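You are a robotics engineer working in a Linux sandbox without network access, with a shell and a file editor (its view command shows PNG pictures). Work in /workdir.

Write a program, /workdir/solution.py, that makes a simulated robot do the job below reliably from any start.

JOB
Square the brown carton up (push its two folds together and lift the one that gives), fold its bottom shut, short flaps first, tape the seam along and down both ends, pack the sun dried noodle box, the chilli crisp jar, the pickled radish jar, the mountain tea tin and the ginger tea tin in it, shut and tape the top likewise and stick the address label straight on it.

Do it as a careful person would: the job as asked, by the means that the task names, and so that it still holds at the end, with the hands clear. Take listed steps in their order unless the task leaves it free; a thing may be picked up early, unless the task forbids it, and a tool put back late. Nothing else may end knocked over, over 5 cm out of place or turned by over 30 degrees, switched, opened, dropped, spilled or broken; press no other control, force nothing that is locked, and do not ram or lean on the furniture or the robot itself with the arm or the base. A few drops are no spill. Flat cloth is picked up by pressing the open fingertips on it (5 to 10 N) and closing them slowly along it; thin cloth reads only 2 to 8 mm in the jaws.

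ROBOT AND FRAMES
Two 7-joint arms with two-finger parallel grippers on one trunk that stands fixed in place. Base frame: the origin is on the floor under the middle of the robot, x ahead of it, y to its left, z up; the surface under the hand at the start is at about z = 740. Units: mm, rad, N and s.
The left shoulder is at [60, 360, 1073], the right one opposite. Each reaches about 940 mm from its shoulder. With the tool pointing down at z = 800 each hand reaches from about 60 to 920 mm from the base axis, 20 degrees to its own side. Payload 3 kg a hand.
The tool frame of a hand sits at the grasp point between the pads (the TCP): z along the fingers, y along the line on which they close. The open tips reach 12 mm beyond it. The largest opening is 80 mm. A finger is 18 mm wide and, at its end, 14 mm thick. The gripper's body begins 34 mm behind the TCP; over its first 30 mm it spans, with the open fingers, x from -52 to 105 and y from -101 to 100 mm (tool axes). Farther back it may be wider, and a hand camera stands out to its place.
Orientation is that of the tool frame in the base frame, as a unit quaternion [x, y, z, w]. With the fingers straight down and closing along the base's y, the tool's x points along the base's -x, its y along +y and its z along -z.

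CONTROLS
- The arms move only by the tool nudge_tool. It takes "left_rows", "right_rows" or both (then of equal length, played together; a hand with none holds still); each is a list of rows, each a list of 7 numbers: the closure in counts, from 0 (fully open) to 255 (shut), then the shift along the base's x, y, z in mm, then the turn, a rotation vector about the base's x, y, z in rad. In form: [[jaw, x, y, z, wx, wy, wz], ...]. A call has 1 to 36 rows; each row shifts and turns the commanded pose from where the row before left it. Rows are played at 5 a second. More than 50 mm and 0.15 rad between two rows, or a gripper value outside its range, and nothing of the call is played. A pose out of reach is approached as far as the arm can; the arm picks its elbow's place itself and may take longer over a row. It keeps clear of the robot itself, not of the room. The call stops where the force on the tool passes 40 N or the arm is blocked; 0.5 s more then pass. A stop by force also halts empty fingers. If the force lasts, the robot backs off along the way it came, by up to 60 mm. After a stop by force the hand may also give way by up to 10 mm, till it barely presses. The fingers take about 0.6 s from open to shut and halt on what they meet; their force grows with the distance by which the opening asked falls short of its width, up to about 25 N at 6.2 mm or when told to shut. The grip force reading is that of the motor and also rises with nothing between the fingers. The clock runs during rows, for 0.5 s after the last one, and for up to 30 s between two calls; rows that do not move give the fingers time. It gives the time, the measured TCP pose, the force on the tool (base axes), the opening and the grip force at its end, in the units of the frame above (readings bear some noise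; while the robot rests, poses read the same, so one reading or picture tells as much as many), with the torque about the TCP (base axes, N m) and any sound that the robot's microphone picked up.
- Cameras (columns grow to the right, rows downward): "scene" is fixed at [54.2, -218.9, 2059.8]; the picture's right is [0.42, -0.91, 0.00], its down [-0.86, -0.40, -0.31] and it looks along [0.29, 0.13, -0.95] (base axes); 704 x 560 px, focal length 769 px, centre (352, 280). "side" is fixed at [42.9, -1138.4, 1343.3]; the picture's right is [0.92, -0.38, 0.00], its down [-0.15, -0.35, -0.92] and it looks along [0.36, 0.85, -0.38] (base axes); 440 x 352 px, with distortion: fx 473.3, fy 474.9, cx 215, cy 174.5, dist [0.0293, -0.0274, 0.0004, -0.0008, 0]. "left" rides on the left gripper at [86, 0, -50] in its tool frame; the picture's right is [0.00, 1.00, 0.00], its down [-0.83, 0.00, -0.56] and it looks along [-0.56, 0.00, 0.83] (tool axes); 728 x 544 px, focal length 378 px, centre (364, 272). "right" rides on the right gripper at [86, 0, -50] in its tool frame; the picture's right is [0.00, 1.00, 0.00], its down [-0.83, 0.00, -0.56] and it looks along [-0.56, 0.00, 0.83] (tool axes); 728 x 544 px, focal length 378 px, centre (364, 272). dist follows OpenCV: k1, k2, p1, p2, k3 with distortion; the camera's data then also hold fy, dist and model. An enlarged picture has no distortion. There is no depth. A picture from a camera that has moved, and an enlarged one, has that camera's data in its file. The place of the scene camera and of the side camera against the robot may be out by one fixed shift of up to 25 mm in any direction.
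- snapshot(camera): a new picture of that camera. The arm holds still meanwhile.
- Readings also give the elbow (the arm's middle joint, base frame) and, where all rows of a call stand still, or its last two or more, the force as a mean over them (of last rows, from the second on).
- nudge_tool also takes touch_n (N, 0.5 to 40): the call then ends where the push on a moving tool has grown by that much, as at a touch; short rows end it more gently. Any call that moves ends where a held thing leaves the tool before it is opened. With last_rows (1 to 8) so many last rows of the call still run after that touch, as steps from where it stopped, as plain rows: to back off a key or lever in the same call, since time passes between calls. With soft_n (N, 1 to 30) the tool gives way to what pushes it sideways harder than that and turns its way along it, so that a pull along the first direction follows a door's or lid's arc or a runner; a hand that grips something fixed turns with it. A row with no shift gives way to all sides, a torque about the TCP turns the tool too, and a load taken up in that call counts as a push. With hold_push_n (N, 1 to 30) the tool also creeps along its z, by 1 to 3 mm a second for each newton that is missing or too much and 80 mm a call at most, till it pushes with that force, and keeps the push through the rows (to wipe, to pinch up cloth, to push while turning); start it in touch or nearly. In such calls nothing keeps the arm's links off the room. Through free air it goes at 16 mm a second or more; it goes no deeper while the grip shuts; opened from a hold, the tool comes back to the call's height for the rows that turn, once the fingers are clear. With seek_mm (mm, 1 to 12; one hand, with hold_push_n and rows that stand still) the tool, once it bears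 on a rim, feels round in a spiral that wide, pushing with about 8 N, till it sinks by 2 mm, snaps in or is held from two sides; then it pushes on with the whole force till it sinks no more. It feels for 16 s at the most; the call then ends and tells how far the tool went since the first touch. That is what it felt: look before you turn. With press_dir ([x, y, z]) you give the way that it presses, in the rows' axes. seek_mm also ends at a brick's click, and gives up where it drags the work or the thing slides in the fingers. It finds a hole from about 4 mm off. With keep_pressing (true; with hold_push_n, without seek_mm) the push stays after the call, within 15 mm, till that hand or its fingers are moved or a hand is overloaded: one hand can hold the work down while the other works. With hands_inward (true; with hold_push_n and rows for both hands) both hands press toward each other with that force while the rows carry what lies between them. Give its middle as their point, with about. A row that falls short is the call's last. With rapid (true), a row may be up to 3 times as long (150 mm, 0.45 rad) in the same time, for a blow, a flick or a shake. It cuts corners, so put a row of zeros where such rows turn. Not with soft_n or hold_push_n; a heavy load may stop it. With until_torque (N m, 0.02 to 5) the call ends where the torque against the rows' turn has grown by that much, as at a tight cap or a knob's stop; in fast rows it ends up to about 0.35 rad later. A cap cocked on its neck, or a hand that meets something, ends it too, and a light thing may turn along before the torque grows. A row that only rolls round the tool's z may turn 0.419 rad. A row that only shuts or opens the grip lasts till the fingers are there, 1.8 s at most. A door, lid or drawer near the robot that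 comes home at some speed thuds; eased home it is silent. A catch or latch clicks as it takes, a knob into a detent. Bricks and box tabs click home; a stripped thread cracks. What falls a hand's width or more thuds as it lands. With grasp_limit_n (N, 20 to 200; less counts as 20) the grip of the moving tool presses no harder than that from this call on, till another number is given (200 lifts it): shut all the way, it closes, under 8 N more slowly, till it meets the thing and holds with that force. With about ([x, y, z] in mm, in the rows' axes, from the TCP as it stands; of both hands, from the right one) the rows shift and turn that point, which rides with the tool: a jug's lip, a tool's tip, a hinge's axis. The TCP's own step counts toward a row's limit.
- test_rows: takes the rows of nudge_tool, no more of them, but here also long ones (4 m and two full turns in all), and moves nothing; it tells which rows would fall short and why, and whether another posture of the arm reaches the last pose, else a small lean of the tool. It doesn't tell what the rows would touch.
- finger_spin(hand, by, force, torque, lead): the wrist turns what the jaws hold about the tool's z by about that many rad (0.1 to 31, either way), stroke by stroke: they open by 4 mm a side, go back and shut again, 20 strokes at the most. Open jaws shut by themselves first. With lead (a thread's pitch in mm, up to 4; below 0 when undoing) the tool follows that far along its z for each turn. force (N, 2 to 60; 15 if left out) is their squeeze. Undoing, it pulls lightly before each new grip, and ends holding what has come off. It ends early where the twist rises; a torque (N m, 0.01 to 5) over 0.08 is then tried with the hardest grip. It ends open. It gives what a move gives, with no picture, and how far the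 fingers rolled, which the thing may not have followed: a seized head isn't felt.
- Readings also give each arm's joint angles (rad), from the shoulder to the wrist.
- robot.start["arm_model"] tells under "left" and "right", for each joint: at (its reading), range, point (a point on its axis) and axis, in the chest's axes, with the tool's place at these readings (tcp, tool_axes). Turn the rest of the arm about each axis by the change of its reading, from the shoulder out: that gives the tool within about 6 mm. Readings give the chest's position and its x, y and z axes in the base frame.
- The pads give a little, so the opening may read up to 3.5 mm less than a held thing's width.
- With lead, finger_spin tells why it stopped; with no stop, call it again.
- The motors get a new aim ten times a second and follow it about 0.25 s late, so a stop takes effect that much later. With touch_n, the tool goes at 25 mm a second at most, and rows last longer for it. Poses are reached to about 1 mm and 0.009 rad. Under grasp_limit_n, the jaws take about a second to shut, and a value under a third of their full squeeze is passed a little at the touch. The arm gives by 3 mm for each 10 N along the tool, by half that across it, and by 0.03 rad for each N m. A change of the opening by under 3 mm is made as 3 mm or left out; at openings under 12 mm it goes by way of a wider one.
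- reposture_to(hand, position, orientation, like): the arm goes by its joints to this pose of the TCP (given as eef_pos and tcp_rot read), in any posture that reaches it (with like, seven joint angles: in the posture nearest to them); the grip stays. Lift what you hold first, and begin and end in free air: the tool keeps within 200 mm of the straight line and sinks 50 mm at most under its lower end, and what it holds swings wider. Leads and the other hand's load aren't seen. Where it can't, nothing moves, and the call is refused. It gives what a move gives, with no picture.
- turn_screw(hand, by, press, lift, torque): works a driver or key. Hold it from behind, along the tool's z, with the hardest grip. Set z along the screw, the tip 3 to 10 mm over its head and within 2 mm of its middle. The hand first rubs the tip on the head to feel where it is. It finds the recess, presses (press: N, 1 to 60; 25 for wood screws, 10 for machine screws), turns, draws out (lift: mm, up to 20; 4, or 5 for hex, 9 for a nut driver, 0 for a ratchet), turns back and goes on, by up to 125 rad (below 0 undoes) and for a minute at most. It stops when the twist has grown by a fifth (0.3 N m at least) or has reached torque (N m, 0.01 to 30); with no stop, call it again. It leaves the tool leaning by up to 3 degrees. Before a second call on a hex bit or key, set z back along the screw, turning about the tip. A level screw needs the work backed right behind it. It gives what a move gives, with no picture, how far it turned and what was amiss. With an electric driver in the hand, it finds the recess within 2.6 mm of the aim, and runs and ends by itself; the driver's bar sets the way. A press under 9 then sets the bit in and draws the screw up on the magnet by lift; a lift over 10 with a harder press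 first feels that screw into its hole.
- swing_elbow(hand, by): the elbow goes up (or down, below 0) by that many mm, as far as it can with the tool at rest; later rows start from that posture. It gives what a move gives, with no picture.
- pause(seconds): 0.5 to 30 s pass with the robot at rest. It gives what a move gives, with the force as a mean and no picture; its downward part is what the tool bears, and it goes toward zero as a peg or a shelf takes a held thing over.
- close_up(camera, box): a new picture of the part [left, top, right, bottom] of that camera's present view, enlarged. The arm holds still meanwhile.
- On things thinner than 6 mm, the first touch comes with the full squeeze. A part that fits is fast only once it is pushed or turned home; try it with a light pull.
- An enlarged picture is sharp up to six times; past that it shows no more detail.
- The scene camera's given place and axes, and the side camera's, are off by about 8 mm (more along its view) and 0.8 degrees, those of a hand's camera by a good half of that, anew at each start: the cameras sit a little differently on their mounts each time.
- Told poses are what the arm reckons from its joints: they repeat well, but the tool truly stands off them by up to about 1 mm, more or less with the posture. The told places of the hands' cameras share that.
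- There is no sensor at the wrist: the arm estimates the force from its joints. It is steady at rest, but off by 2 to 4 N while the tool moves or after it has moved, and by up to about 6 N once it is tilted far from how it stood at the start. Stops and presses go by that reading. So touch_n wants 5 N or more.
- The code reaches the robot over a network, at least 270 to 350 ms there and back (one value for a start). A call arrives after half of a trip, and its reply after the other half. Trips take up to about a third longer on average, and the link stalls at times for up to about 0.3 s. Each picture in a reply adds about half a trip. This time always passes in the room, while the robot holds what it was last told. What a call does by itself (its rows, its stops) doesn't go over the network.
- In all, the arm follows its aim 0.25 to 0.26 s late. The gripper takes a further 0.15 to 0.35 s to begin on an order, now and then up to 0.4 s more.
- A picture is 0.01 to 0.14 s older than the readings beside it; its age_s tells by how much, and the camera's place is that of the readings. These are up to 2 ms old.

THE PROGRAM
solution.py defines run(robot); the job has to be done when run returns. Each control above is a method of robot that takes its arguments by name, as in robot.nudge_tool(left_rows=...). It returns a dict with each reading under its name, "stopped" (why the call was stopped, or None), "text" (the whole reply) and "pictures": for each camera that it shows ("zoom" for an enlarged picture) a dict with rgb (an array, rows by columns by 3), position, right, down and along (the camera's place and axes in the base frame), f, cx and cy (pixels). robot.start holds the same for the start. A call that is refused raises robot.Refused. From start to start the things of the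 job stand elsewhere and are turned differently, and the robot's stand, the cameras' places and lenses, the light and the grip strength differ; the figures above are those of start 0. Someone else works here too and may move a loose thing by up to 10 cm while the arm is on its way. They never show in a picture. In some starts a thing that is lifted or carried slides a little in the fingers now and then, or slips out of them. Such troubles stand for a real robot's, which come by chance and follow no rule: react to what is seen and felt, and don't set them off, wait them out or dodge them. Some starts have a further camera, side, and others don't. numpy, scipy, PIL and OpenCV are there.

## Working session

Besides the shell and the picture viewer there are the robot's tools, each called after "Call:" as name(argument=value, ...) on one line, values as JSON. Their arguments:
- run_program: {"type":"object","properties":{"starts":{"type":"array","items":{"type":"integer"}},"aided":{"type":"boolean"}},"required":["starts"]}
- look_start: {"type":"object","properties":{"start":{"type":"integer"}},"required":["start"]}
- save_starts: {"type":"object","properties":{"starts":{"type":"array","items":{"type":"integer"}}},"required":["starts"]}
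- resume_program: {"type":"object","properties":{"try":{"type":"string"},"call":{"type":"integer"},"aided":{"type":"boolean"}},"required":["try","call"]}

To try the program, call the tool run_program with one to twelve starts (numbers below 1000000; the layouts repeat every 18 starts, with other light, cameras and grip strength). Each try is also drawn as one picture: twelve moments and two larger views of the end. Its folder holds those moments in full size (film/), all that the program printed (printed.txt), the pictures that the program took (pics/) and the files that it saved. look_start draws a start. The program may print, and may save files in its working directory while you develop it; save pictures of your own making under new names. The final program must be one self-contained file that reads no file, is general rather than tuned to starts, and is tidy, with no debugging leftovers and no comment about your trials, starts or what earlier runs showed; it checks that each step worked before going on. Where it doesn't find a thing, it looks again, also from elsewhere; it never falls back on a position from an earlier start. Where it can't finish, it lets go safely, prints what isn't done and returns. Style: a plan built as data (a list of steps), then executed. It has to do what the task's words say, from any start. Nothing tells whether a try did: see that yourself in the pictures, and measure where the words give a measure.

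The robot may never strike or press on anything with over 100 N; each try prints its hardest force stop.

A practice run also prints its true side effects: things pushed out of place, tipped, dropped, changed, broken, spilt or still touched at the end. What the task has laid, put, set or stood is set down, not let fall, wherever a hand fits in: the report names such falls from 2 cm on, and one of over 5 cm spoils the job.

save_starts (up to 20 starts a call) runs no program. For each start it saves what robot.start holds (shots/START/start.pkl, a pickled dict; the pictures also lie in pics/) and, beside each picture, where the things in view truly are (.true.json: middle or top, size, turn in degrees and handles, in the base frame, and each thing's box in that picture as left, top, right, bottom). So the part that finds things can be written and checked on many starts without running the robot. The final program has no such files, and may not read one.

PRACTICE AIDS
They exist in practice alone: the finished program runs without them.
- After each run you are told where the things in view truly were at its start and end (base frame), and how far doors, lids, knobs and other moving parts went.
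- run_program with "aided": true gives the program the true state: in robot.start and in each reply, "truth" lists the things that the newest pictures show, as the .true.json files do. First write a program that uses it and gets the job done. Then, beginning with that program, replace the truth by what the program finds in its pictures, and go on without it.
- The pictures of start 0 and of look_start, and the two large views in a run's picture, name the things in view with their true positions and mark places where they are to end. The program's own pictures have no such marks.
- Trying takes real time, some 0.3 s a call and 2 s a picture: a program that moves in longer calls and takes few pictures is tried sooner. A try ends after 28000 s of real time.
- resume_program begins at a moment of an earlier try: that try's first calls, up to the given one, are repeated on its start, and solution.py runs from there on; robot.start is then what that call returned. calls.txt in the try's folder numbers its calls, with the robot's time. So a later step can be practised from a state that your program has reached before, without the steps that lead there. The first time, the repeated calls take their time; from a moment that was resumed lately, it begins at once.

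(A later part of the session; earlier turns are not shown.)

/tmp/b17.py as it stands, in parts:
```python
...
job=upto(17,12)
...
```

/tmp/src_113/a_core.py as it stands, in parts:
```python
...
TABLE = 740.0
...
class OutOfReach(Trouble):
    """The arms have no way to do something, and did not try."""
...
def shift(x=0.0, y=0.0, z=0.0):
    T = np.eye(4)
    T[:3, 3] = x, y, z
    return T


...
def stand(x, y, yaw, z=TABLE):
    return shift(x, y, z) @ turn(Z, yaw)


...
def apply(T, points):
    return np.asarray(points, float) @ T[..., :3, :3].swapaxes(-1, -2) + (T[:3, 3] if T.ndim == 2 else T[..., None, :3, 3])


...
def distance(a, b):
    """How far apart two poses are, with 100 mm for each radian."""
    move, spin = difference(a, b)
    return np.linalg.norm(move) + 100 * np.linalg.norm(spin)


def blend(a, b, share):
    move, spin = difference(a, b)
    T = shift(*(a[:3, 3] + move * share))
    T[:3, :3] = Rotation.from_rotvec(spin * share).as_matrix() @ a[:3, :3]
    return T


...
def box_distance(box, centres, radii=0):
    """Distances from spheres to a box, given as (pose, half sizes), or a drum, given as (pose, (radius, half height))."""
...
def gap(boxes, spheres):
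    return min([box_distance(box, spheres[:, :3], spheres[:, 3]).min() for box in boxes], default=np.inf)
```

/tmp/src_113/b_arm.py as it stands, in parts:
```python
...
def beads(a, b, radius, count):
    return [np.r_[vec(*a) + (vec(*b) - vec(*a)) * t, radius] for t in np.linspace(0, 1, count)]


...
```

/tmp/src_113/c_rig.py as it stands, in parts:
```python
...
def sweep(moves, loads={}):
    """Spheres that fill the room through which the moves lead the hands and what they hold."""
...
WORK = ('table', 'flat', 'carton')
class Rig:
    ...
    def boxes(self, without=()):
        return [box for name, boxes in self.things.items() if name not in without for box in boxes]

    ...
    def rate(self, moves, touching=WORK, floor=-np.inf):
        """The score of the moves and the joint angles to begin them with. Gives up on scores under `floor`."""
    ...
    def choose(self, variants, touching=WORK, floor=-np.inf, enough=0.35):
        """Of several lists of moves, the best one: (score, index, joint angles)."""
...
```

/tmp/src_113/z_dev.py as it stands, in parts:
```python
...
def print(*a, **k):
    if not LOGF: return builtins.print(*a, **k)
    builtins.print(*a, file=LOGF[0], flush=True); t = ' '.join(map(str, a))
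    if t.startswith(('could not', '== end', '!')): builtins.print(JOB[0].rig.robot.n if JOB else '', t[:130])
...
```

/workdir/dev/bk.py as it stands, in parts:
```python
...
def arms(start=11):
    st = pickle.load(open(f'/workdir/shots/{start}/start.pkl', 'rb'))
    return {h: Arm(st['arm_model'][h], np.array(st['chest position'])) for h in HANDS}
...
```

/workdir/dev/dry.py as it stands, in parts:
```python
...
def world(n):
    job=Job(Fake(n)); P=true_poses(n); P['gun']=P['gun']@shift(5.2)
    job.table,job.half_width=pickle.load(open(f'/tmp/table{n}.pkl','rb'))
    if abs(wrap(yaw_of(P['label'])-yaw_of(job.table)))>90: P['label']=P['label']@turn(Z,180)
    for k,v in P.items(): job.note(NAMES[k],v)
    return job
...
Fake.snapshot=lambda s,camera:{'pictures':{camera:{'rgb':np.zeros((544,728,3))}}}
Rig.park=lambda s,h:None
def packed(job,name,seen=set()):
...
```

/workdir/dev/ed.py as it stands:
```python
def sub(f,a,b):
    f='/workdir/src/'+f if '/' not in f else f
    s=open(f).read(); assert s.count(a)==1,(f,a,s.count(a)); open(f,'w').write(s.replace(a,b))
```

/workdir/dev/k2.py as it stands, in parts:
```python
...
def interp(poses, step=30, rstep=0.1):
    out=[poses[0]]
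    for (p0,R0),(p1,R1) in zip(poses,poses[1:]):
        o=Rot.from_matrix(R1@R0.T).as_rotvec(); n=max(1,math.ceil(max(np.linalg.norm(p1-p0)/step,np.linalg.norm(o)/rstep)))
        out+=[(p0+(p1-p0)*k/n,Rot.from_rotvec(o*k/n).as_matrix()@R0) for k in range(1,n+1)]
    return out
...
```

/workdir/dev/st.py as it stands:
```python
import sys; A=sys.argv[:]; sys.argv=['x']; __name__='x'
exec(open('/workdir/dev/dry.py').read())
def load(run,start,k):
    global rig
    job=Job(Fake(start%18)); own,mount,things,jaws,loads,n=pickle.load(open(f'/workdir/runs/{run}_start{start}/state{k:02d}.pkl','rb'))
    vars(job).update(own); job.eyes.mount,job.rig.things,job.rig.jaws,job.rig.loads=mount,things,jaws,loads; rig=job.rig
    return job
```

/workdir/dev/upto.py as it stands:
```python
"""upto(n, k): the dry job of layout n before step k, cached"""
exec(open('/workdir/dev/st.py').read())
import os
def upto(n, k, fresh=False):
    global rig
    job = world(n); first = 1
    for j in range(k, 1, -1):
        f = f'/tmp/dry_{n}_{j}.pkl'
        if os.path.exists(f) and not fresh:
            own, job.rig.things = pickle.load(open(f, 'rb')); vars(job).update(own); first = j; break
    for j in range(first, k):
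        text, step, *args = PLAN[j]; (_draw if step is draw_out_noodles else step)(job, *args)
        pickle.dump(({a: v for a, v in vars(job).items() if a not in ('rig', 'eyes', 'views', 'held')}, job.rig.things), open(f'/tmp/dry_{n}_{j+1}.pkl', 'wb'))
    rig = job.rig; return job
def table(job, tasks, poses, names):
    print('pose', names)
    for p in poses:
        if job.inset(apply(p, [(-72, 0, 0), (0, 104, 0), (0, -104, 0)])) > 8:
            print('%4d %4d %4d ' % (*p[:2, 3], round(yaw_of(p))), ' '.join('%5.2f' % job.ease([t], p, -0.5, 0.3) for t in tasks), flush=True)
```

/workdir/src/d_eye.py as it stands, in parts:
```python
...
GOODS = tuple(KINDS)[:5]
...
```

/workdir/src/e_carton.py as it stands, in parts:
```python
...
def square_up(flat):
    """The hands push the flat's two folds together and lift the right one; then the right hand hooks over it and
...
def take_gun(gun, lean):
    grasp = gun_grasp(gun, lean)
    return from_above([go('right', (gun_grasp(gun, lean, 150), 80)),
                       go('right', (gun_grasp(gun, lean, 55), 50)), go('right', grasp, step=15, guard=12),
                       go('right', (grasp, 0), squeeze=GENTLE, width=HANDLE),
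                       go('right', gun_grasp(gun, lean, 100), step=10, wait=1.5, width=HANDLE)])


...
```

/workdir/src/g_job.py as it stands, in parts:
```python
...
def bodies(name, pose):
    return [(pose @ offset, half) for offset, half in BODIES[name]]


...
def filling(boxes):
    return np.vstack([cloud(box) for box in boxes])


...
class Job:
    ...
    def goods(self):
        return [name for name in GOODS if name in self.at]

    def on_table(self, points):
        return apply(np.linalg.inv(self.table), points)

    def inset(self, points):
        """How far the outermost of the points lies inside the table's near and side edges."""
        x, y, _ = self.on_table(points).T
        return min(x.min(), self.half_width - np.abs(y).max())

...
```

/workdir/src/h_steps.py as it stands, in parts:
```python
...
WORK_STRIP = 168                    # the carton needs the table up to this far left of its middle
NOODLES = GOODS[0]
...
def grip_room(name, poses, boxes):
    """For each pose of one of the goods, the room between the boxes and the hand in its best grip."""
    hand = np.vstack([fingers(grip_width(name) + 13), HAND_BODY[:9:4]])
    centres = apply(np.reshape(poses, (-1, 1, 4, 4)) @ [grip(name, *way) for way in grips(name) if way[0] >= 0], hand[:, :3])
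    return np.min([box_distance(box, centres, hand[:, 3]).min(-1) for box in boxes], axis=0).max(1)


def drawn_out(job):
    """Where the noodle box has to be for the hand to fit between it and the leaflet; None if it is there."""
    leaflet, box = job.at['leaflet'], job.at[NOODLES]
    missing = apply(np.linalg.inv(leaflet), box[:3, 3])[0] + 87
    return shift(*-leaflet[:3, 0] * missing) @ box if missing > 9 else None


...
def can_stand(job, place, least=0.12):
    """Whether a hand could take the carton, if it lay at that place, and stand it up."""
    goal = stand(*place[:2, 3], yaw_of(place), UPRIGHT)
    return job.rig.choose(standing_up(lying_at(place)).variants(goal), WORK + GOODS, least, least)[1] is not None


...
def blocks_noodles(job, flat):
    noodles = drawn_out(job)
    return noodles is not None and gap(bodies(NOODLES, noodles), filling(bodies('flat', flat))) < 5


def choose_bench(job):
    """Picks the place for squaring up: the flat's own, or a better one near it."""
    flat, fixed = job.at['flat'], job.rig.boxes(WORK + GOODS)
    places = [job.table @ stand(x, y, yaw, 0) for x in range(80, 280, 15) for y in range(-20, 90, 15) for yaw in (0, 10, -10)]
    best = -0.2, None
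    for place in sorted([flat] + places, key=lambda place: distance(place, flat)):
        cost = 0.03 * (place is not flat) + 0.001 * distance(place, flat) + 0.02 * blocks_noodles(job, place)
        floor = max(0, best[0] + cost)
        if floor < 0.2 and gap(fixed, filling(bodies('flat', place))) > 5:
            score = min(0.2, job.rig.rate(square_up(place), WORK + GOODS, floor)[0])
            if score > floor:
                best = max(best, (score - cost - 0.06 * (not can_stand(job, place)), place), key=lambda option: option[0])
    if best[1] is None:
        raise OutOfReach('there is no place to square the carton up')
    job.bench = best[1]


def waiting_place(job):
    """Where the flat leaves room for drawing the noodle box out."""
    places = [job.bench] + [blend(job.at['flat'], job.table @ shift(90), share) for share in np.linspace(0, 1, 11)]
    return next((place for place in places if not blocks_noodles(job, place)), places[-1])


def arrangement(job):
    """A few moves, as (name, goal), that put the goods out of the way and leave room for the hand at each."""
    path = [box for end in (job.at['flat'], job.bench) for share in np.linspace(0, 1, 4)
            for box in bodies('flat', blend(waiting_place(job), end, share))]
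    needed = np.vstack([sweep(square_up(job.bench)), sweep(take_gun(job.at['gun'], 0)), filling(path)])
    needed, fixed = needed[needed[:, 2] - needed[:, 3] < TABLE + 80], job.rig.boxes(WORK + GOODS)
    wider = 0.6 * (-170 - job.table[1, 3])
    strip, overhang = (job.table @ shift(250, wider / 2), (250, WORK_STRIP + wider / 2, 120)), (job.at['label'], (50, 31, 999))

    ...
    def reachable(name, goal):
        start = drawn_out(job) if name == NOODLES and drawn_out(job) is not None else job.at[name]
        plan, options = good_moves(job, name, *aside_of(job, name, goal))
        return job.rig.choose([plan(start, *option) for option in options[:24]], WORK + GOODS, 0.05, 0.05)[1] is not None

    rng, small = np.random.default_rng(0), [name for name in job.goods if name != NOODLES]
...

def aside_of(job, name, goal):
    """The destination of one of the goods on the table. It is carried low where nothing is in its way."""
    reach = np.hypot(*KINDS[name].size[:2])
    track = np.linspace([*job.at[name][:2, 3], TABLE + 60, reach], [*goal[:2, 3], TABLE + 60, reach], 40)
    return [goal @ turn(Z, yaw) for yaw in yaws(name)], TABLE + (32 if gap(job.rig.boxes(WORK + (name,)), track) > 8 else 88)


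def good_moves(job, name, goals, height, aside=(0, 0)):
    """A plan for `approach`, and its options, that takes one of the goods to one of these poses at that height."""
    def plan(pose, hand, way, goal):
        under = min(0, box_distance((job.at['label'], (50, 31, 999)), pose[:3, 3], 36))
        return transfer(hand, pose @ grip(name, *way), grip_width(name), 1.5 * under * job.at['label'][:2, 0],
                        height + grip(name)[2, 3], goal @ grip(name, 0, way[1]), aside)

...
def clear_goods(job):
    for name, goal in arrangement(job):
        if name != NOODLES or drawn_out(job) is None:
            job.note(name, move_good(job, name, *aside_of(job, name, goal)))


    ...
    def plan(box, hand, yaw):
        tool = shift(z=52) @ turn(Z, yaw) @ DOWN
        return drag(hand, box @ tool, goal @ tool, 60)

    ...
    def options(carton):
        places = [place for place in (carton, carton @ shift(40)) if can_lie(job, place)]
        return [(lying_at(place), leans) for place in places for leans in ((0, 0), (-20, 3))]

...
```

```bash
cd /workdir && export OMP_NUM_THREADS=1; cat > /tmp/e1.py <<'E'
exec(open('/workdir/dev/ed.py').read())
sub('h_steps.py','''        return job.rig.choose([plan(start, *option) for option in options[:24]], WORK + GOODS, 0.05, 0.05)[1] is not None
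''','''        return any(job.rig.rate(moves[6:], WORK + GOODS, 0.1)[0] > 0.1 and job.rig.rate(moves, WORK + GOODS, 0)[0] > 0
                   for moves in [plan(start, *option) for option in options[:24]])
''')
E
python3 /tmp/e1.py && (OMP_NUM_THREADS=1 timeout 570 python3 dev/dry.py 7 2>&1 | cut -c1-300)
```

```text
0: 1choose_ [140.0, 40.0, 0]|2clear_g [rad 32,286] [gin 252,326] [mou 192,286] [chi 82,336]|clear_goods FAIL [] there is no room to put the goods aside
1: 1choose_ [155.0, 25.0, 0]|2clear_g [rad 213,336] [mou 33,296] [gin 93,266] [chi 93,326]|5clear_g [noo 43,-235]|6square @514,-196,0
2: 1choose_ [155.0, 25.0, 10] (37s)|2clear_g [chi 233,336] [mou 33,256] [gin 473,336] [rad 43,326]|5clear_g [noo 163,296]|6square @415,-244,10
3: 1choose_ [170.0, 70.0, 10]|2clear_g [rad 43,295] [chi 183,336] [gin 463,336] [mou 253,336]|5clear_g [noo 213,-336]|6square @480,-98,10
4: 1choose_ [185.0, 40.0, 0] (33s)|2clear_g [mou 43,246] [gin 123,316] [chi 513,326]|5clear_g [noo 273,326]|6square @444,-128,0
5: 1choose_ [170.0, 55.0, 0]|2clear_g [rad 113,336] [gin 462,286]|5clear_g 0.13 [noo 553,326]|6square 0.06 @379,-64,0
6: 1choose_ [215.0, 70.0, 10]|2clear_g [chi 33,225] [gin 33,286] [rad 493,306] [mou 233,326]|5clear_g [gin 33,286] 0.14 [noo 73,336]|6square @475,-97,10
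7: 1choose_ [140.0, 10.0, 0]|clear_goods FAIL [] there is no room to put the goods aside
8: 1choose_ [155.0, 40.0, 0]|2clear_g [gin 213,316] [mou 33,296] [chi 93,336] [rad 453,326]|5clear_g [noo 213,-336]|6square @465,-129,0
9: 1choose_ [170.0, 10.0, 0]|2clear_g [gin 43,246] [mou 223,306]|5clear_g [noo 113,-336]|6square @480,-161,0
10: 1choose_ [185.0, 25.0, 0]|2clear_g [gin 33,226] [rad 243,326] 0.09 [noo 513,336]|4draw_ou -0.89|clear_goods FAIL [] there is no room to put the goods aside
11: 1choose_ [170.0, 25.0, 0]|2clear_g [gin 273,266] [rad 33,246] [mou 233,326]|5clear_g [noo 113,286]|6square @432,-92,0
12: 1choose_ [139.0, 3.0, -3]|2clear_g [rad 93,255] [mou 53,336]|5clear_g [noo 242,336]|6square 0.11 @450,-116,-3
13: 1choose_ [185.0, 40.0, 0]|2clear_g [rad 33,236] [mou 243,296] [gin 492,296]|5clear_g [noo 293,-336]|6square @444,-127,0
14: 1choose_ [140.0, 10.0, 0]|2clear_g [gin 33,256] [rad 253,276]|5clear_g [noo 73,-336]|6square @451,-159,0
15: 1choose_ [155.0, 10.0, 0] (33s)|clear_goods FAIL [] there is no room to put the goods aside
16: 1choose_ [95.0, 10.0, -10] (43s)|clear_goods FAIL [] there is no room to put the goods aside
17: 1choose_ [155.0, 85.0, 0]|2clear_g [gin 33,326] [mou 212,336] [rad 273,336] [chi 93,336]|5clear_g [noo 232,-335]|6square @515,-186,0
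```

```bash
cd /workdir && export OMP_NUM_THREADS=1; cat > /tmp/e1.py <<'E'
exec(open('/workdir/dev/ed.py').read())
s=open('/workdir/src/h_steps.py').read()
a=s.index('def arrangement(job):'); b=s.index('def aside_of(job')
s=s[:a]+'''class Yard:
    """The parts of the table where the goods may wait."""

    def __init__(self, job):
        path = [box for end in (job.at['flat'], job.bench) for share in np.linspace(0, 1, 4)
                for box in bodies('flat', blend(waiting_place(job), end, share))]
        needed = np.vstack([sweep(square_up(job.bench)), sweep(take_gun(job.at['gun'], 0)), filling(path)])
        wider = 0.6 * (-170 - job.table[1, 3])
        self.job, self.needed, self.fixed = job, needed[needed[:, 2] - needed[:, 3] < TABLE + 80], job.rig.boxes(WORK + GOODS)
        self.strip = job.table @ shift(250, wider / 2), (250, WORK_STRIP + wider / 2, 120)
        self.verdicts = {}

    def aside(self, name, pose, margin):
        return gap([self.strip], filling(bodies(name, pose))) > margin and gap(bodies(name, pose), self.needed) > 7 + margin

    def handy(self, name, pose):
        job, own = self.job, filling(bodies(name, pose))
        reaches = [[np.linalg.norm((p[:3, 3] - arm.shoulder)[:2]) for p in (pose, job.at[name])] for arm in job.rig.arms.values()]
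        return (any(315 < min(reach) and max(reach) < 740 for reach in reaches) and job.inset(own[:, :3]) > 8
                and gap(job.rig.things['leaflet'], np.array(beads(*apply(pose, [100 * Z, 260 * Z]), 115, 3))) > 0
                and gap(self.fixed + [(job.at['label'], (50, 31, 999))], own) > 12
                and grip_room(name, pose, self.fixed + [self.strip])[0] > 4)

    def spots(self, name, turns, sides):
        poses = [self.job.table @ stand(x, side * y, yaw, 0) for side in sides for x in [*range(33, 300, 10), *range(450, 560, 25)]
                 for y in range(166, 350, 10) for yaw in turns]
        return np.array([pose for pose in poses if self.aside(name, pose, 2) and self.handy(name, pose)]).reshape(-1, 4, 4)

    def reachable(self, name, goal):
        job, key = self.job, (name, goal.tobytes())
        if key not in self.verdicts:
            start = drawn_out(job) if name == NOODLES and drawn_out(job) is not None else job.at[name]
            plan, options = good_moves(job, name, *aside_of(job, name, goal))
            self.verdicts[key] = any(job.rig.rate(moves[6:], WORK + GOODS, 0.1)[0] > 0.1 and job.rig.rate(moves, WORK + GOODS, 0)[0] > 0
                                     for moves in [plan(start, *option) for option in options[:24]])
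        return self.verdicts[key]


def arrangement(job):
    """A few moves, as (name, goal), that put the goods out of the way and leave room for the hand at each."""
    def others(at, names):
        return [box for name in names for box in bodies(name, at[name])]

    def attempt(goal, whim, thrift):
        at, moves, tightest = dict(job.at), [], 12
        for name in map(str, rng.permutation(small)):
            blocks = NOODLES not in stay and min(grip_room(NOODLES, goal, bodies(name, at[name]))[0],
                                                 gap(bodies(NOODLES, goal), filling(bodies(name, at[name])))) < 8
            if name not in stay or blocks or rng.random() < whim:
                near = others(at, set(job.goods) - {name})
                room = np.min([box_distance(box, small_spots[:, :3, 3] + 20 * Z, 25) for box in near + bodies(NOODLES, goal)], axis=0)
                k = np.argmax(np.minimum(room, rng.uniform(8, 30)) + rng.uniform(0, 3, len(room)) - thrift * remote(small_spots))
                tightest = min(tightest, room[k], *grip_room(name, [at[name], small_spots[k]], near + yard.fixed))
                at[name] = small_spots[k]
                moves.append((name, at[name]))
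        at[NOODLES] = goal
        moves += [(NOODLES, goal)] * (NOODLES not in stay)
        for k, name in enumerate(job.goods):
            tightest = min(tightest, *grip_room(name, at[name], others(at, job.goods[k + 1:]) + yard.fixed + [yard.strip]))
        return tightest, moves

    def remote(poses):
        return job.on_table(poses[..., :3, 3])[..., 0] > 400

    rng, yard, small = np.random.default_rng(0), Yard(job), [name for name in job.goods if name != NOODLES]
    stay = [name for name in job.goods if yard.aside(name, job.at[name], -2)]
    small_spots = yard.spots('ginger tin', [0], [1])
    long_spots = [job.at[NOODLES]] if NOODLES in stay else yard.spots(NOODLES, (0, 90), (1, -1))
    styles = [(0, 30), (0, 8), (0.15, 30), (0.15, 8)] * (1 + 250 // (1 + len(long_spots))) * bool(len(small_spots))
    attempts = [attempt(goal, *style) for goal in long_spots for style in styles]
    attempts = [(sum(2 + 3 * remote(goal) + 0.002 * distance(job.at[name], goal) for name, goal in moves) - tightest, moves)
                for tightest, moves in attempts if tightest > 3]
    for _, moves in sorted(attempts, key=lambda attempt: attempt[0]):
        if all(yard.reachable(*move) for move in moves[::-1]):
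            return moves
    raise OutOfReach('there is no room to put the goods aside')


'''+s[b:]
open('/workdir/src/h_steps.py','w').write(s)
sub('h_steps.py','''    missing = apply(np.linalg.inv(leaflet), box[:3, 3])[0] + 87
    return shift(*-leaflet[:3, 0] * missing) @ box if missing > 9 else None''','''    x, y, _ = apply(np.linalg.inv(leaflet), box[:3, 3])
    return shift(*-leaflet[:3, 0] * (x + 90)) @ box if x > -81 and abs(y) < 290 else None''')
E
python3 /tmp/e1.py && (OMP_NUM_THREADS=1 timeout 570 python3 dev/dry.py 7 0 1 2 3 4 5 6 7 8 9 10 11 12 13 14 17 2>&1 | cut -c1-300)
```

```text
0: 1choose_ [140.0, 40.0, 0]|2clear_g [mou 242,336] [rad 42,286] [gin 192,286] [chi 82,336]|5clear_g [noo 172,-336]|6square 0.12 @401,-130,0
1: 1choose_ [155.0, 25.0, 0]|2clear_g [gin 223,336] [mou 33,326] [chi 93,336] [rad 93,266]|5clear_g [rad 83,266] [noo 33,-236]|6square @514,-196,0
2: 1choose_ [155.0, 25.0, 10] (33s)|2clear_g [rad 43,326] [chi 233,336] [mou 33,256] [gin 450,336]|5clear_g [noo 163,296]|6square @415,-244,10
3: 1choose_ [170.0, 70.0, 10]|clear_goods FAIL [] there is no room to put the goods aside
4: 1choose_ [170.0, 40.0, 0] (38s)|2clear_g [gin 283,326] [mou 33,246] [chi 223,286] [rad 33,336]|5clear_g [noo 103,296]|6square 0.15 @429,-128,0
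5: 1choose_ [170.0, 55.0, 0]|2clear_g [rad 113,326] [gin 550,276]|5clear_g [noo 499,336]|6square 0.06 @379,-64,0
6: 1choose_ [215.0, 70.0, 10]|clear_goods FAIL [] there is no room to put the goods aside
7: 1choose_ [140.0, 10.0, 0]|clear_goods FAIL [] there is no room to put the goods aside
8: 1choose_ [155.0, 40.0, 0]|2clear_g [gin 223,336] [mou 93,306] [rad 33,336] [chi 33,276]|5clear_g [noo 213,-336]|6square @465,-129,0
9: 1choose_ [170.0, 10.0, 0]|2clear_g [mou 223,306] [gin 113,336]|5clear_g [noo 113,-336]|6square @480,-161,0
10: 1choose_ [185.0, 25.0, 0]|2clear_g [gin 33,206] [rad 243,286] [chi 33,266] 0.15 [noo 123,286]|6square @445,-144,0
11: 1choose_ [170.0, 25.0, 0]|2clear_g [mou 233,326] [rad 33,236] [gin 273,266]|5clear_g [noo 113,286]|6square @432,-92,0
12: 1choose_ [139.0, 3.0, -3]|2clear_g [rad 93,266] [mou 53,336]|5clear_g [noo 242,336]|6square 0.11 @450,-116,-3
13: 1choose_ [185.0, 40.0, 0] (31s)|2clear_g [gin 253,316] [rad 33,246] [mou 123,336]|5clear_g [noo 293,-336]|6square @444,-127,0
14: 1choose_ [140.0, 10.0, 0]|2clear_g [gin 53,256] [rad 253,276]|5clear_g [noo 73,-336]|6square @451,-159,0
17: 1choose_ [155.0, 85.0, 0]|2clear_g [mou 212,336] [gin 33,336] [chi 93,336] [rad 273,336]|5clear_g [noo 232,-335]|6square @515,-186,0
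```

```bash
cd /workdir && export OMP_NUM_THREADS=1; cat > /tmp/t5.py <<'E'
exec(open('/workdir/dev/upto.py').read())
n=int(A[1]); job=upto(n,2,True); rig=job.rig; yard=Yard(job)
T=lambda P:[job.on_table(p[:3,3])[:2].round().astype(int).tolist() for p in P]
s=yard.spots('ginger tin',[0],[1]); l=yard.spots(NOODLES,(0,90),(1,-1))
print(len(s),T(s[::7])); print(len(l),T(l[::4]))
print([yard.reachable(NOODLES,p) for p in l[::4]])
for name in GOODS[1:]: print(name,T([job.at[name]]),yard.aside(name,job.at[name],-2),grip_room(name,job.at[name],yard.fixed+[b for o in GOODS if o!=name for b in bodies(o,job.at[o])]),[int(yard.reachable(name,p)) for p in s[::7]])
E
python3 /tmp/t5.py 7 | cut -c1-700
```

```text
91 [[33, 256], [33, 326], [43, 306], [53, 286], [63, 266], [63, 336], [73, 316], [83, 296], [193, 276], [203, 256], [203, 326], [213, 306], [233, 336]]
25 [[33, 266], [43, 266], [53, 266], [63, 266], [73, 266], [83, 266], [475, 336]]
[True, True, True, True, True, True, True]
chilli jar [[41, 257]] True [72.7] [1, 1, 1, 1, 1, 1, 1, 1, 1, 1, 1, 1, 1]
radish jar [[155, 240]] False [15.] [1, 1, 1, 1, 1, 1, 1, 1, 1, 1, 1, 1, 1]
mountain tin [[145, 317]] False [28.3] [1, 1, 1, 1, 1, 1, 1, 1, 1, 1, 1, 1, 1]
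ginger tin [[231, 238]] False [16.5] [0, 0, 0, 0, 0, 0, 0, 0, 0, 0, 0, 0, 0]
```

```bash
cd /workdir && export OMP_NUM_THREADS=1; cat > /tmp/e1.py <<'E'
exec(open('/workdir/dev/ed.py').read())
sub('h_steps.py','''any(job.rig.rate(moves[6:], WORK + GOODS, 0.1)[0] > 0.1 and job.rig.rate(moves, WORK + GOODS, 0)[0] > 0
                                     for moves in [plan(start, *option) for option in options[:24]])''',
'''any(job.rig.rate(moves, WORK + GOODS, 0)[0] > 0 and job.rig.rate(moves[6:], WORK + GOODS, 0.1)[0] > 0.1
                                     for moves in (plan(start, *option) for option in options))''')
sub('h_steps.py','sum(2 + 3 * remote(goal)','sum(3.5 + 3 * remote(goal)')
s=open('/workdir/src/h_steps.py').read()
a=s.index('def choose_bench(job):'); b=s.index('def waiting_place(job')
s=s[:a]+'''def best_bench(job, leftmost):
    flat, fixed = job.at['flat'], job.rig.boxes(WORK + GOODS)
    places = [job.table @ stand(x, y, yaw, 0) for x in range(80, 280, 15) for y in range(-20, leftmost, 15) for yaw in (0, 10, -10)]
    best = -0.3, None
    for place in sorted([flat] + places, key=lambda place: distance(place, flat)):
        cost = (0.03 * (place is not flat) + 0.001 * distance(place, flat) + 0.02 * blocks_noodles(job, place)
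                + 0.0015 * max(0, job.on_table(place[:3, 3])[1] - 30))
        floor = max(0, best[0] + cost)
        if floor < 0.2 and gap(fixed, filling(bodies('flat', place))) > 5:
            score = min(0.2, job.rig.rate(square_up(place), WORK + GOODS, floor)[0])
            if score > floor:
                best = max(best, (score - cost - 0.06 * (not can_stand(job, place)), place), key=lambda option: option[0])
    return best[1]


def choose_bench(job):
    """Picks the place for squaring up, the flat's own or a better one near it, that leaves room for the goods."""
    for leftmost in (90, 45, 15):
        job.bench = best_bench(job, leftmost)
        if job.bench is not None and arrangement(job) is not None:
            return
    raise OutOfReach('there is no place to square the carton up')


'''+s[b:]
open('/workdir/src/h_steps.py','w').write(s)
sub('h_steps.py','''    for _, moves in sorted(attempts, key=lambda attempt: attempt[0]):
        if all(yard.reachable(*move) for move in moves[::-1]):
            return moves
    raise OutOfReach('there is no room to put the goods aside')
''','''    attempts.sort(key=lambda attempt: attempt[0])
    return next((moves for _, moves in attempts if all(yard.reachable(*move) for move in moves[::-1])), None)
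''')
sub('h_steps.py','''    for name, goal in arrangement(job):
''','''    moves = arrangement(job)
    if moves is None:
        raise OutOfReach('there is no room to put the goods aside')
    for name, goal in moves:
''')
E
python3 /tmp/e1.py && (OMP_NUM_THREADS=1 timeout 575 python3 dev/dry.py 7 0 1 2 3 4 5 6 7 8 9 10 11 12 13 14 17 2>&1 | cut -c1-300)
```

```text
left [0.1, 0.04, -0.01] err 0 at 29/68 [364.9  80.4 754. ] limit j4 0.28 at 43 j4min 2.48 j6 0.00 {'chilli jar': (89, 34), 'ginger tin': (84, 18), 'radish jar': (116, 9), 'label': (147, 28)}
right [0.0, -0.56] err 1 at 6/68 [ 365.2 -279.5  773.9] limit j4 0.02 at 24 j4min 2.68 j6 0.00 {'gun': (126, 4)}
arms [1.46, 1.46, 1.45, 1.45, 1.45, 1.51, 1.59, 1.58, 1.39, 1.38, 1.36, 1.35, 1.35, 1.34, 1.34, 1.33, 1.33, 1.32, 1.31, 1.29, 1.28, 1.27, 1.48, 1.5, 1.58, 1.55, 1.37, 1.36, 1.37, 1.05, 1.1, 1.19, 1.26, 1.22, 1.15, 1.04, 0.98, 0.91, 0.83, 0.76, 0.87, 0.95, 1.08, 1.18, 1.12, 1.02, 0.92, 0.81, 0.79, 0.
0: 1choose_ [140.0, 40.0, 0]|2clear_g [mou 242,336] [rad 42,286] [gin 192,286] [chi 82,336]|5clear_g [noo 172,-336]|6square 0.12 @401,-130,0
1: 1choose_ [155.0, 25.0, 0]|2clear_g [gin 223,336] [mou 33,326] [chi 93,336] [rad 93,266]|5clear_g [rad 83,266] [noo 33,-236]|6square @514,-196,0
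2: 1choose_ [155.0, 25.0, 10] (36s)|2clear_g [rad 43,326] [chi 233,336] [mou 33,256] [gin 450,336]|5clear_g [noo 163,296]|6square @415,-244,10
3: 1choose_ [155.0, 25.0, 0]|2clear_g [mou 213,286] [rad 33,295] [chi 93,336] [gin 93,266]|5clear_g [noo 213,-336]|6square @465,-143,0
4: 1choose_ [170.0, 25.0, 0] (39s)|2clear_g [chi 223,266] [mou 113,336] [gin 103,266]|5clear_g [noo 273,326]|6square 0.15 @429,-143,0
5: 1choose_ [155.0, 25.0, 0] (35s)|2clear_g [rad 213,266] [gin 93,336]|5clear_g [noo 499,336]|6square 0.00 @365,-94,0
6: 1choose_ [170.0, 25.0, 0]|2clear_g [gin 500,306] [chi 113,266]|5clear_g [noo 33,296]|6square @431,-143,0
7: 1choose_ [140.0, 10.0, 0]|2clear_g 0.11 [gin 232,336] [mou 73,336] [rad 192,256]|5clear_g 0.09 [noo 475,336]|6square 0.15 @450,-111,0
8: 1choose_ [155.0, 40.0, 0]|2clear_g [gin 223,336] [mou 93,306] [rad 33,336] [chi 33,276]|5clear_g [noo 213,-336]|6square @465,-129,0
9: 1choose_ [170.0, 10.0, 0]|2clear_g [mou 223,306] [gin 113,336]|5clear_g [noo 113,-336]|6square @480,-161,0
10: 1choose_ [185.0, 25.0, 0]|2clear_g [gin 33,206] [rad 243,286] [chi 33,266] 0.15 [noo 123,286]|6square @445,-144,0
11: 1choose_ [170.0, 25.0, 0] (32s)|2clear_g [mou 233,326] [rad 33,236] [gin 273,266]|5clear_g [noo 113,286]|6square @432,-92,0
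12: 1choose_ [139.0, 3.0, -3]|2clear_g [rad 93,266] [mou 53,336]|5clear_g [noo 242,336]|6square 0.11 @450,-116,-3
13: 1choose_ [185.0, 40.0, 0]|2clear_g [gin 253,316] [rad 33,246] [mou 123,336]|5clear_g [noo 293,-336]|6square @444,-127,0
14: 1choose_ [140.0, 10.0, 0]|2clear_g [gin 53,256] [rad 253,276]|5clear_g [noo 73,-336]|6square @451,-159,0
17: 1choose_ [170.0, 40.0, 0]|2clear_g [mou 232,296] [rad 33,266] [gin 33,336]|5clear_g [noo 232,-335]|6square @530,-231,0
```

```bash
cd /workdir && export OMP_NUM_THREADS=1; cat > /tmp/t1.py <<'E'
exec(open('/workdir/dev/upto.py').read())
n=int(A[1]); job=world(n); rig=job.rig; fixed = job.rig.boxes(WORK + GOODS)
for yaw in (20,10,5,0):
    ys=range(10,101,15); print('yaw',yaw,'   y:',list(ys))
    for x in range(155,280,15):
        row=[]
        for y in ys:
            p=job.table@stand(x,y,yaw,0)
            if gap(fixed, filling(bodies('flat', p)))<5: row.append('  gap '); continue
            row.append('%5.2f '%(rig.rate(square_up(p),WORK+GOODS,-0.3)[0]))
        print('  x %3d'%x,''.join(row))
for x,y,yaw in [(200,55,0),(200,70,10),(170,55,0)]: print(x,y,yaw); rig.things={k:v for k,v in rig.things.items() if k not in GOODS}; why(square_up(job.table@stand(x,y,yaw,0)))
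E
python3 /tmp/t1.py 5 | grep -v arms | cut -c1-220
```

```text
yaw 20    y: [10, 25, 40, 55, 70, 85, 100]
  x 155 -0.24 -0.24 -0.24 -0.12 -0.48 -0.48 -0.49 
  x 170 -0.24 -0.24 -0.23 -0.06  0.07  0.05 -0.44 
  x 185 -0.24 -0.24 -0.15  0.08  0.08  0.07  0.07 
  x 200 -0.31 -0.13  0.04  0.10  0.09  0.09  0.09 
  x 215 -0.33 -0.17  0.10  0.10  0.10  0.09  0.09 
  x 230 -0.33 -0.25  0.05  0.11   gap   gap   gap 
  x 245   gap   gap   gap   gap   gap   gap   gap 
  x 260   gap   gap   gap   gap   gap   gap   gap 
  x 275   gap   gap   gap   gap   gap   gap   gap 
yaw 10    y: [10, 25, 40, 55, 70, 85, 100]
  x 155 -0.24 -0.24 -0.24 -0.15  0.08  0.07 -0.04 
  x 170 -0.24 -0.24 -0.24 -0.22 -0.01  0.08  0.08 
  x 185 -0.31 -0.24 -0.24 -0.24 -0.05  0.09  0.09 
  x 200 -0.34 -0.24 -0.24 -0.23 -0.03  0.10   gap 
  x 215   gap   gap   gap   gap   gap   gap   gap 
  x 230   gap   gap   gap   gap   gap   gap   gap 
  x 245   gap   gap   gap   gap   gap   gap   gap 
  x 260   gap   gap   gap   gap   gap   gap   gap 
  x 275   gap   gap   gap   gap   gap   gap   gap 
yaw 5    y: [10, 25, 40, 55, 70, 85, 100]
  x 155 -0.22 -0.20 -0.10  0.07  0.08  0.08  0.04 
  x 170 -0.24 -0.24 -0.24 -0.13  0.09  0.09  0.07 
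  x 185 -0.24 -0.24 -0.24 -0.23 -0.02  0.10  0.10 
  x 200 -0.36   gap   gap   gap   gap   gap   gap 
  x 215 -0.38   gap   gap   gap   gap   gap   gap 
  x 230 -0.32   gap   gap   gap   gap   gap   gap 
  x 245 -0.68   gap   gap   gap   gap   gap   gap 
  x 260 -0.69   gap   gap   gap   gap   gap   gap 
  x 275   gap   gap   gap   gap   gap   gap   gap 
yaw 0    y: [10, 25, 40, 55, 70, 85, 100]
  x 155 -0.25  0.00  0.02  0.02 -0.00 -0.22 -0.24 
  x 170 -0.25 -0.12 -0.01  0.06  0.03 -0.21 -0.10 
  x 185 -0.25   gap   gap   gap   gap   gap   gap 
  x 200 -0.24   gap   gap   gap   gap   gap   gap 
  x 215 -0.36   gap   gap   gap   gap   gap   gap 
  x 230 -0.53   gap   gap   gap   gap   gap   gap 
  x 245 -0.54   gap   gap   gap   gap   gap   gap 
  x 260 -0.54   gap   gap   gap   gap   gap   gap 
  x 275 -0.54   gap   gap   gap   gap   gap   gap 
200 55 0
left [0.17, 0.11, 0.08, 0.03, 0.02] err 0 at 5/68 [409.8 120.7 834. ] limit j4 0.33 at 43 j4min 2.43 j6 0.09 {'label': (121, -19)}
right [0.11, -0.2] err 0 at 25/68 [ 410.1 -231.8  833. ] limit j7 0.12 at 21 j4min 2.53 j6 0.03 {'gun': (127, -6)}
200 70 10
left [0.1, 0.03, 0.02, -0.13] err 0 at 29/68 [379.5 122.7 754. ] limit j4 0.23 at 43 j4min 2.52 j6 0.01 {'label': (137, 7)}
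right [0.22, 0.21, -0.06] err 0 at 24/68 [ 440.2 -220.   850.6] limit j7 0.24 at 21 j4min 2.49 j6 0.10 {'gun': (126, 1)}
170 55 0
left [0.1, 0.03, 0.02] err 0 at 29/68 [379.9 110.4 754. ] limit j4 0.27 at 43 j4min 2.50 j6 0.00 {'label': (137, 10)}
right [0.06, -0.28] err 0 at 25/68 [ 380.1 -231.8  833. ] limit j7 0.07 at 21 j4min 2.60 j6 0.00 {'gun': (131, 8)}
```

```bash
cd /workdir && export OMP_NUM_THREADS=1; cat > /tmp/e1.py <<'E'
exec(open('/workdir/dev/ed.py').read())
s=open('/workdir/src/h_steps.py').read()
a=s.index('def best_bench(job'); b=s.index('def choose_bench(job')
s=s[:a]+'''def best_bench(job, leftmost):
    flat, fixed = job.at['flat'], job.rig.boxes(WORK + GOODS)
    places = [job.table @ stand(x, y, yaw, 0) for x in range(80, 240, 15) for y in range(-20, leftmost, 15) for yaw in (0, 5, 10, -10)]
    best = -0.4, None
    for place in sorted([flat] + places, key=lambda place: distance(place, flat)):
        cost = (0.03 * (place is not flat) + 0.001 * distance(place, flat) + 0.02 * blocks_noodles(job, place)
                + 0.0015 * max(0, job.on_table(place[:3, 3])[1] - 30))
        if best[0] + cost < 0.2 and gap(fixed, filling(bodies('flat', place))) > 5:
            score = job.rig.rate(square_up(place), WORK + GOODS, 0)[0]
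            worth = np.interp(score, (0, 0.08, 0.2), (-0.1, 0.12, 0.2)) - cost
            if score > 0 and worth > best[0]:
                best = max(best, (worth - 0.06 * (not can_stand(job, place)), place), key=lambda option: option[0])
    return best[1]


'''+s[b:]
open('/workdir/src/h_steps.py','w').write(s)
E
python3 /tmp/e1.py && (OMP_NUM_THREADS=1 nohup python3 dev/dry.py 99 5 2 7 0 1 3 4 6 8 9 10 11 12 13 14 17 > /tmp/dry_all.txt 2>&1 &) ; sleep 575; cat /tmp/dry_all.txt | cut -c1-400
```

```text
(no output)
```

```bash
cd /workdir; for i in $(seq 57); do pgrep -f dry.py >/dev/null || break; sleep 10; done; grep -v "^arms" /tmp/dry_all.txt | cut -c1-500
```

```text
multiprocessing.pool.RemoteTraceback: 
"""
Traceback (most recent call last):
  File "/workdir/dev/dry.py", line 50, in dry
    try: (_draw if step is draw_out_noodles else step)(job,*args)
         ~~~~~~~~~~~~~~~~~~~~~~~~~~~~~~~~~~~~~~~~~~~~~^^^^^^^^^^^
  File "<string>", line 1796, in tape
  File "<string>", line 1785, in settle_gun
  File "<string>", line 361, in nudge
AttributeError: 'Fake' object has no attribute 'nudge_tool'
"""

The above exception was the direct cause of the following exception:

Traceback (most recent call last):
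  File "/workdir/dev/dry.py", line 59, in <module>
    with Pool(2) as p: R=p.starmap(dry,[(n,last) for n in ns],1)
                         ~~~~~~~~~^^^^^^^^^^^^^^^^^^^^^^^^^^^^^^
AttributeError: 'Fake' object has no attribute 'nudge_tool'
```

```bash
cd /workdir; sed -i 's/^Rig.park=lambda s,h:None/Rig.park=lambda s,h:None; Rig.nudge=lambda s,m:True/; s/^    return .%d: .%n+.|..join(out), picture/    print("%d: "%n+"|".join(out),flush=True)\n&/; s/^    print(.\\n..join(r\[0\] for r in R)); /    /' dev/dry.py; tail -8 dev/dry.py; (OMP_NUM_THREADS=1 nohup nice python3 dev/dry.py 99 5 2 7 0 1 3 4 6 8 9 10 11 12 13 14 17 > /tmp/dry_all.txt 2>&1 &) ; python3 dev/mk.py - 99; sleep 420;  grep -v "^arms" /tmp/dry_all.txt | cut -c1-600
```

```text
        L=[l for l in LOG if (l[0]=='@' and l!=was[0] and not was.__setitem__(0,l)) or l[0]=='[' or (l[0] not in '@[' and float(l)<0.16)]
        if L or time.time()-t0>30: out.append('%d%s %s%s'%(k,step.__name__[:7],' '.join(L),' (%.0fs)'%(time.time()-t0) if time.time()-t0>30 else ''))
    print("%d: "%n+"|".join(out),flush=True)
    return '%d: '%n+'|'.join(out), picture(n,job) if im is None else im
if __name__=='__main__':
    last=int(sys.argv[1]); ns=[int(a) for a in sys.argv[2:]] or range(18)
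    with Pool(2) as p: R=p.starmap(dry,[(n,last) for n in ns],1)
    sheet([r[1] for r in R],'/workdir/pics/lay.png')
left [0.41, 0.35, 0.25, 0.24, 0.18] err 0 at 5/24 [404.8  78.3 835. ] limit j4 0.43 at 4 j4min 2.32 j6 0.34 {}
right [0.02, 0.01, -0.05] err 0 at 5/24 [ 355.2 -298.3  835. ] limit j4 0.03 at 4 j4min 2.71 j6 0.24 {'trunk': (9, 119)}
5: 1choose_ [155.0, 55.0, 5] (35s)|2clear_g [rad 193,306] [gin 550,276]|5clear_g [noo 499,336]|6square 0.07 @364,-64,5|7stand_b @400,-160,-15|11tip @420,-85,-15 0.12|12stand_u @380,-110,-7|13spread_ 0.05|19fold_sh 0.02|20raise_l 0.08|22tape @400,-160,0
2: 1choose_ [170.0, 10.0, 5] (41s)|2clear_g [mou 450,336] [chi 63,256] [gin 202,256]|5clear_g [gin 202,256] 0.10 [noo 223,336]|6square @430,-259,5|7stand_b @484,-194,-5 @420,-160,-30|11tip @460,-185,-7|12stand_u @420,-260,-7 (40s)|13spread_ 0.14|14pack 0.12|22tape @420,-185,-15
7: 1choose_ [140.0, 10.0, 0]|2clear_g 0.11 [gin 232,336] [mou 73,336] [rad 192,256]|5clear_g 0.09 [noo 475,336]|6square 0.15 @450,-111,0|7stand_b @420,-135,-30|11tip @460,-110,-7 @499,-115,-7|12stand_u @400,-160,0|19fold_sh 0.15
0: 1choose_ [140.0, 40.0, 0]|2clear_g [mou 242,336] [rad 42,286] [gin 192,286] [chi 82,336]|5clear_g [noo 172,-336]|6square 0.12 @401,-130,0|7stand_b @400,-135,-22 (34s)|11tip @460,-135,-7|12stand_u @420,-185,-7|13spread_ 0.15|19fold_sh 0.13
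3: 1choose_ [155.0, 25.0, 0]|2clear_g [mou 213,286] [rad 33,295] [chi 93,336] [gin 93,266]|5clear_g [noo 213,-336]|6square @465,-143,0|7stand_b @420,-160,-30|11tip @460,-135,0|12stand_u @440,-210,-7 (38s)
1: 1choose_ [155.0, 25.0, 0]|2clear_g [gin 223,336] [mou 33,326] [chi 93,336] [rad 93,266]|5clear_g [rad 83,266] [noo 33,-236]|6square @514,-196,0|7stand_b @440,-135,-38 (33s)|11tip @440,-135,7 @479,-129,7|12stand_u @440,-210,-7 (75s)
```

```bash
cd /workdir; cat > /tmp/e1.py <<'E'
exec(open('/workdir/dev/ed.py').read())
sub('h_steps.py','''                tightest = min(tightest, room[k], *grip_room(name, [at[name], small_spots[k]], near + yard.fixed))
                at[name] = small_spots[k]
                moves.append((name, at[name]))
        at[NOODLES] = goal
        moves += [(NOODLES, goal)] * (NOODLES not in stay)
''','''                tightest = min(tightest, room[k], *grip_room(name, [at[name], small_spots[k]], near + yard.fixed))
                at[name] = small_spots[k]
                moves.append((name, at[name]))
        if NOODLES not in stay:
            tightest = min(tightest, gap(others(at, small), filling(bodies(NOODLES, goal))))
            at[NOODLES] = goal
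            moves.append((NOODLES, goal))
''')
sub('h_steps.py','''gap(bodies(NOODLES, goal), filling(bodies(name, at[name])))) < 8
''','''gap(bodies(NOODLES, goal), filling(bodies(name, at[name])))) < (8 if whim else 3)
''')
E
python3 /tmp/e1.py; python3 dev/mk.py - 99
```

```text
(no output)
```

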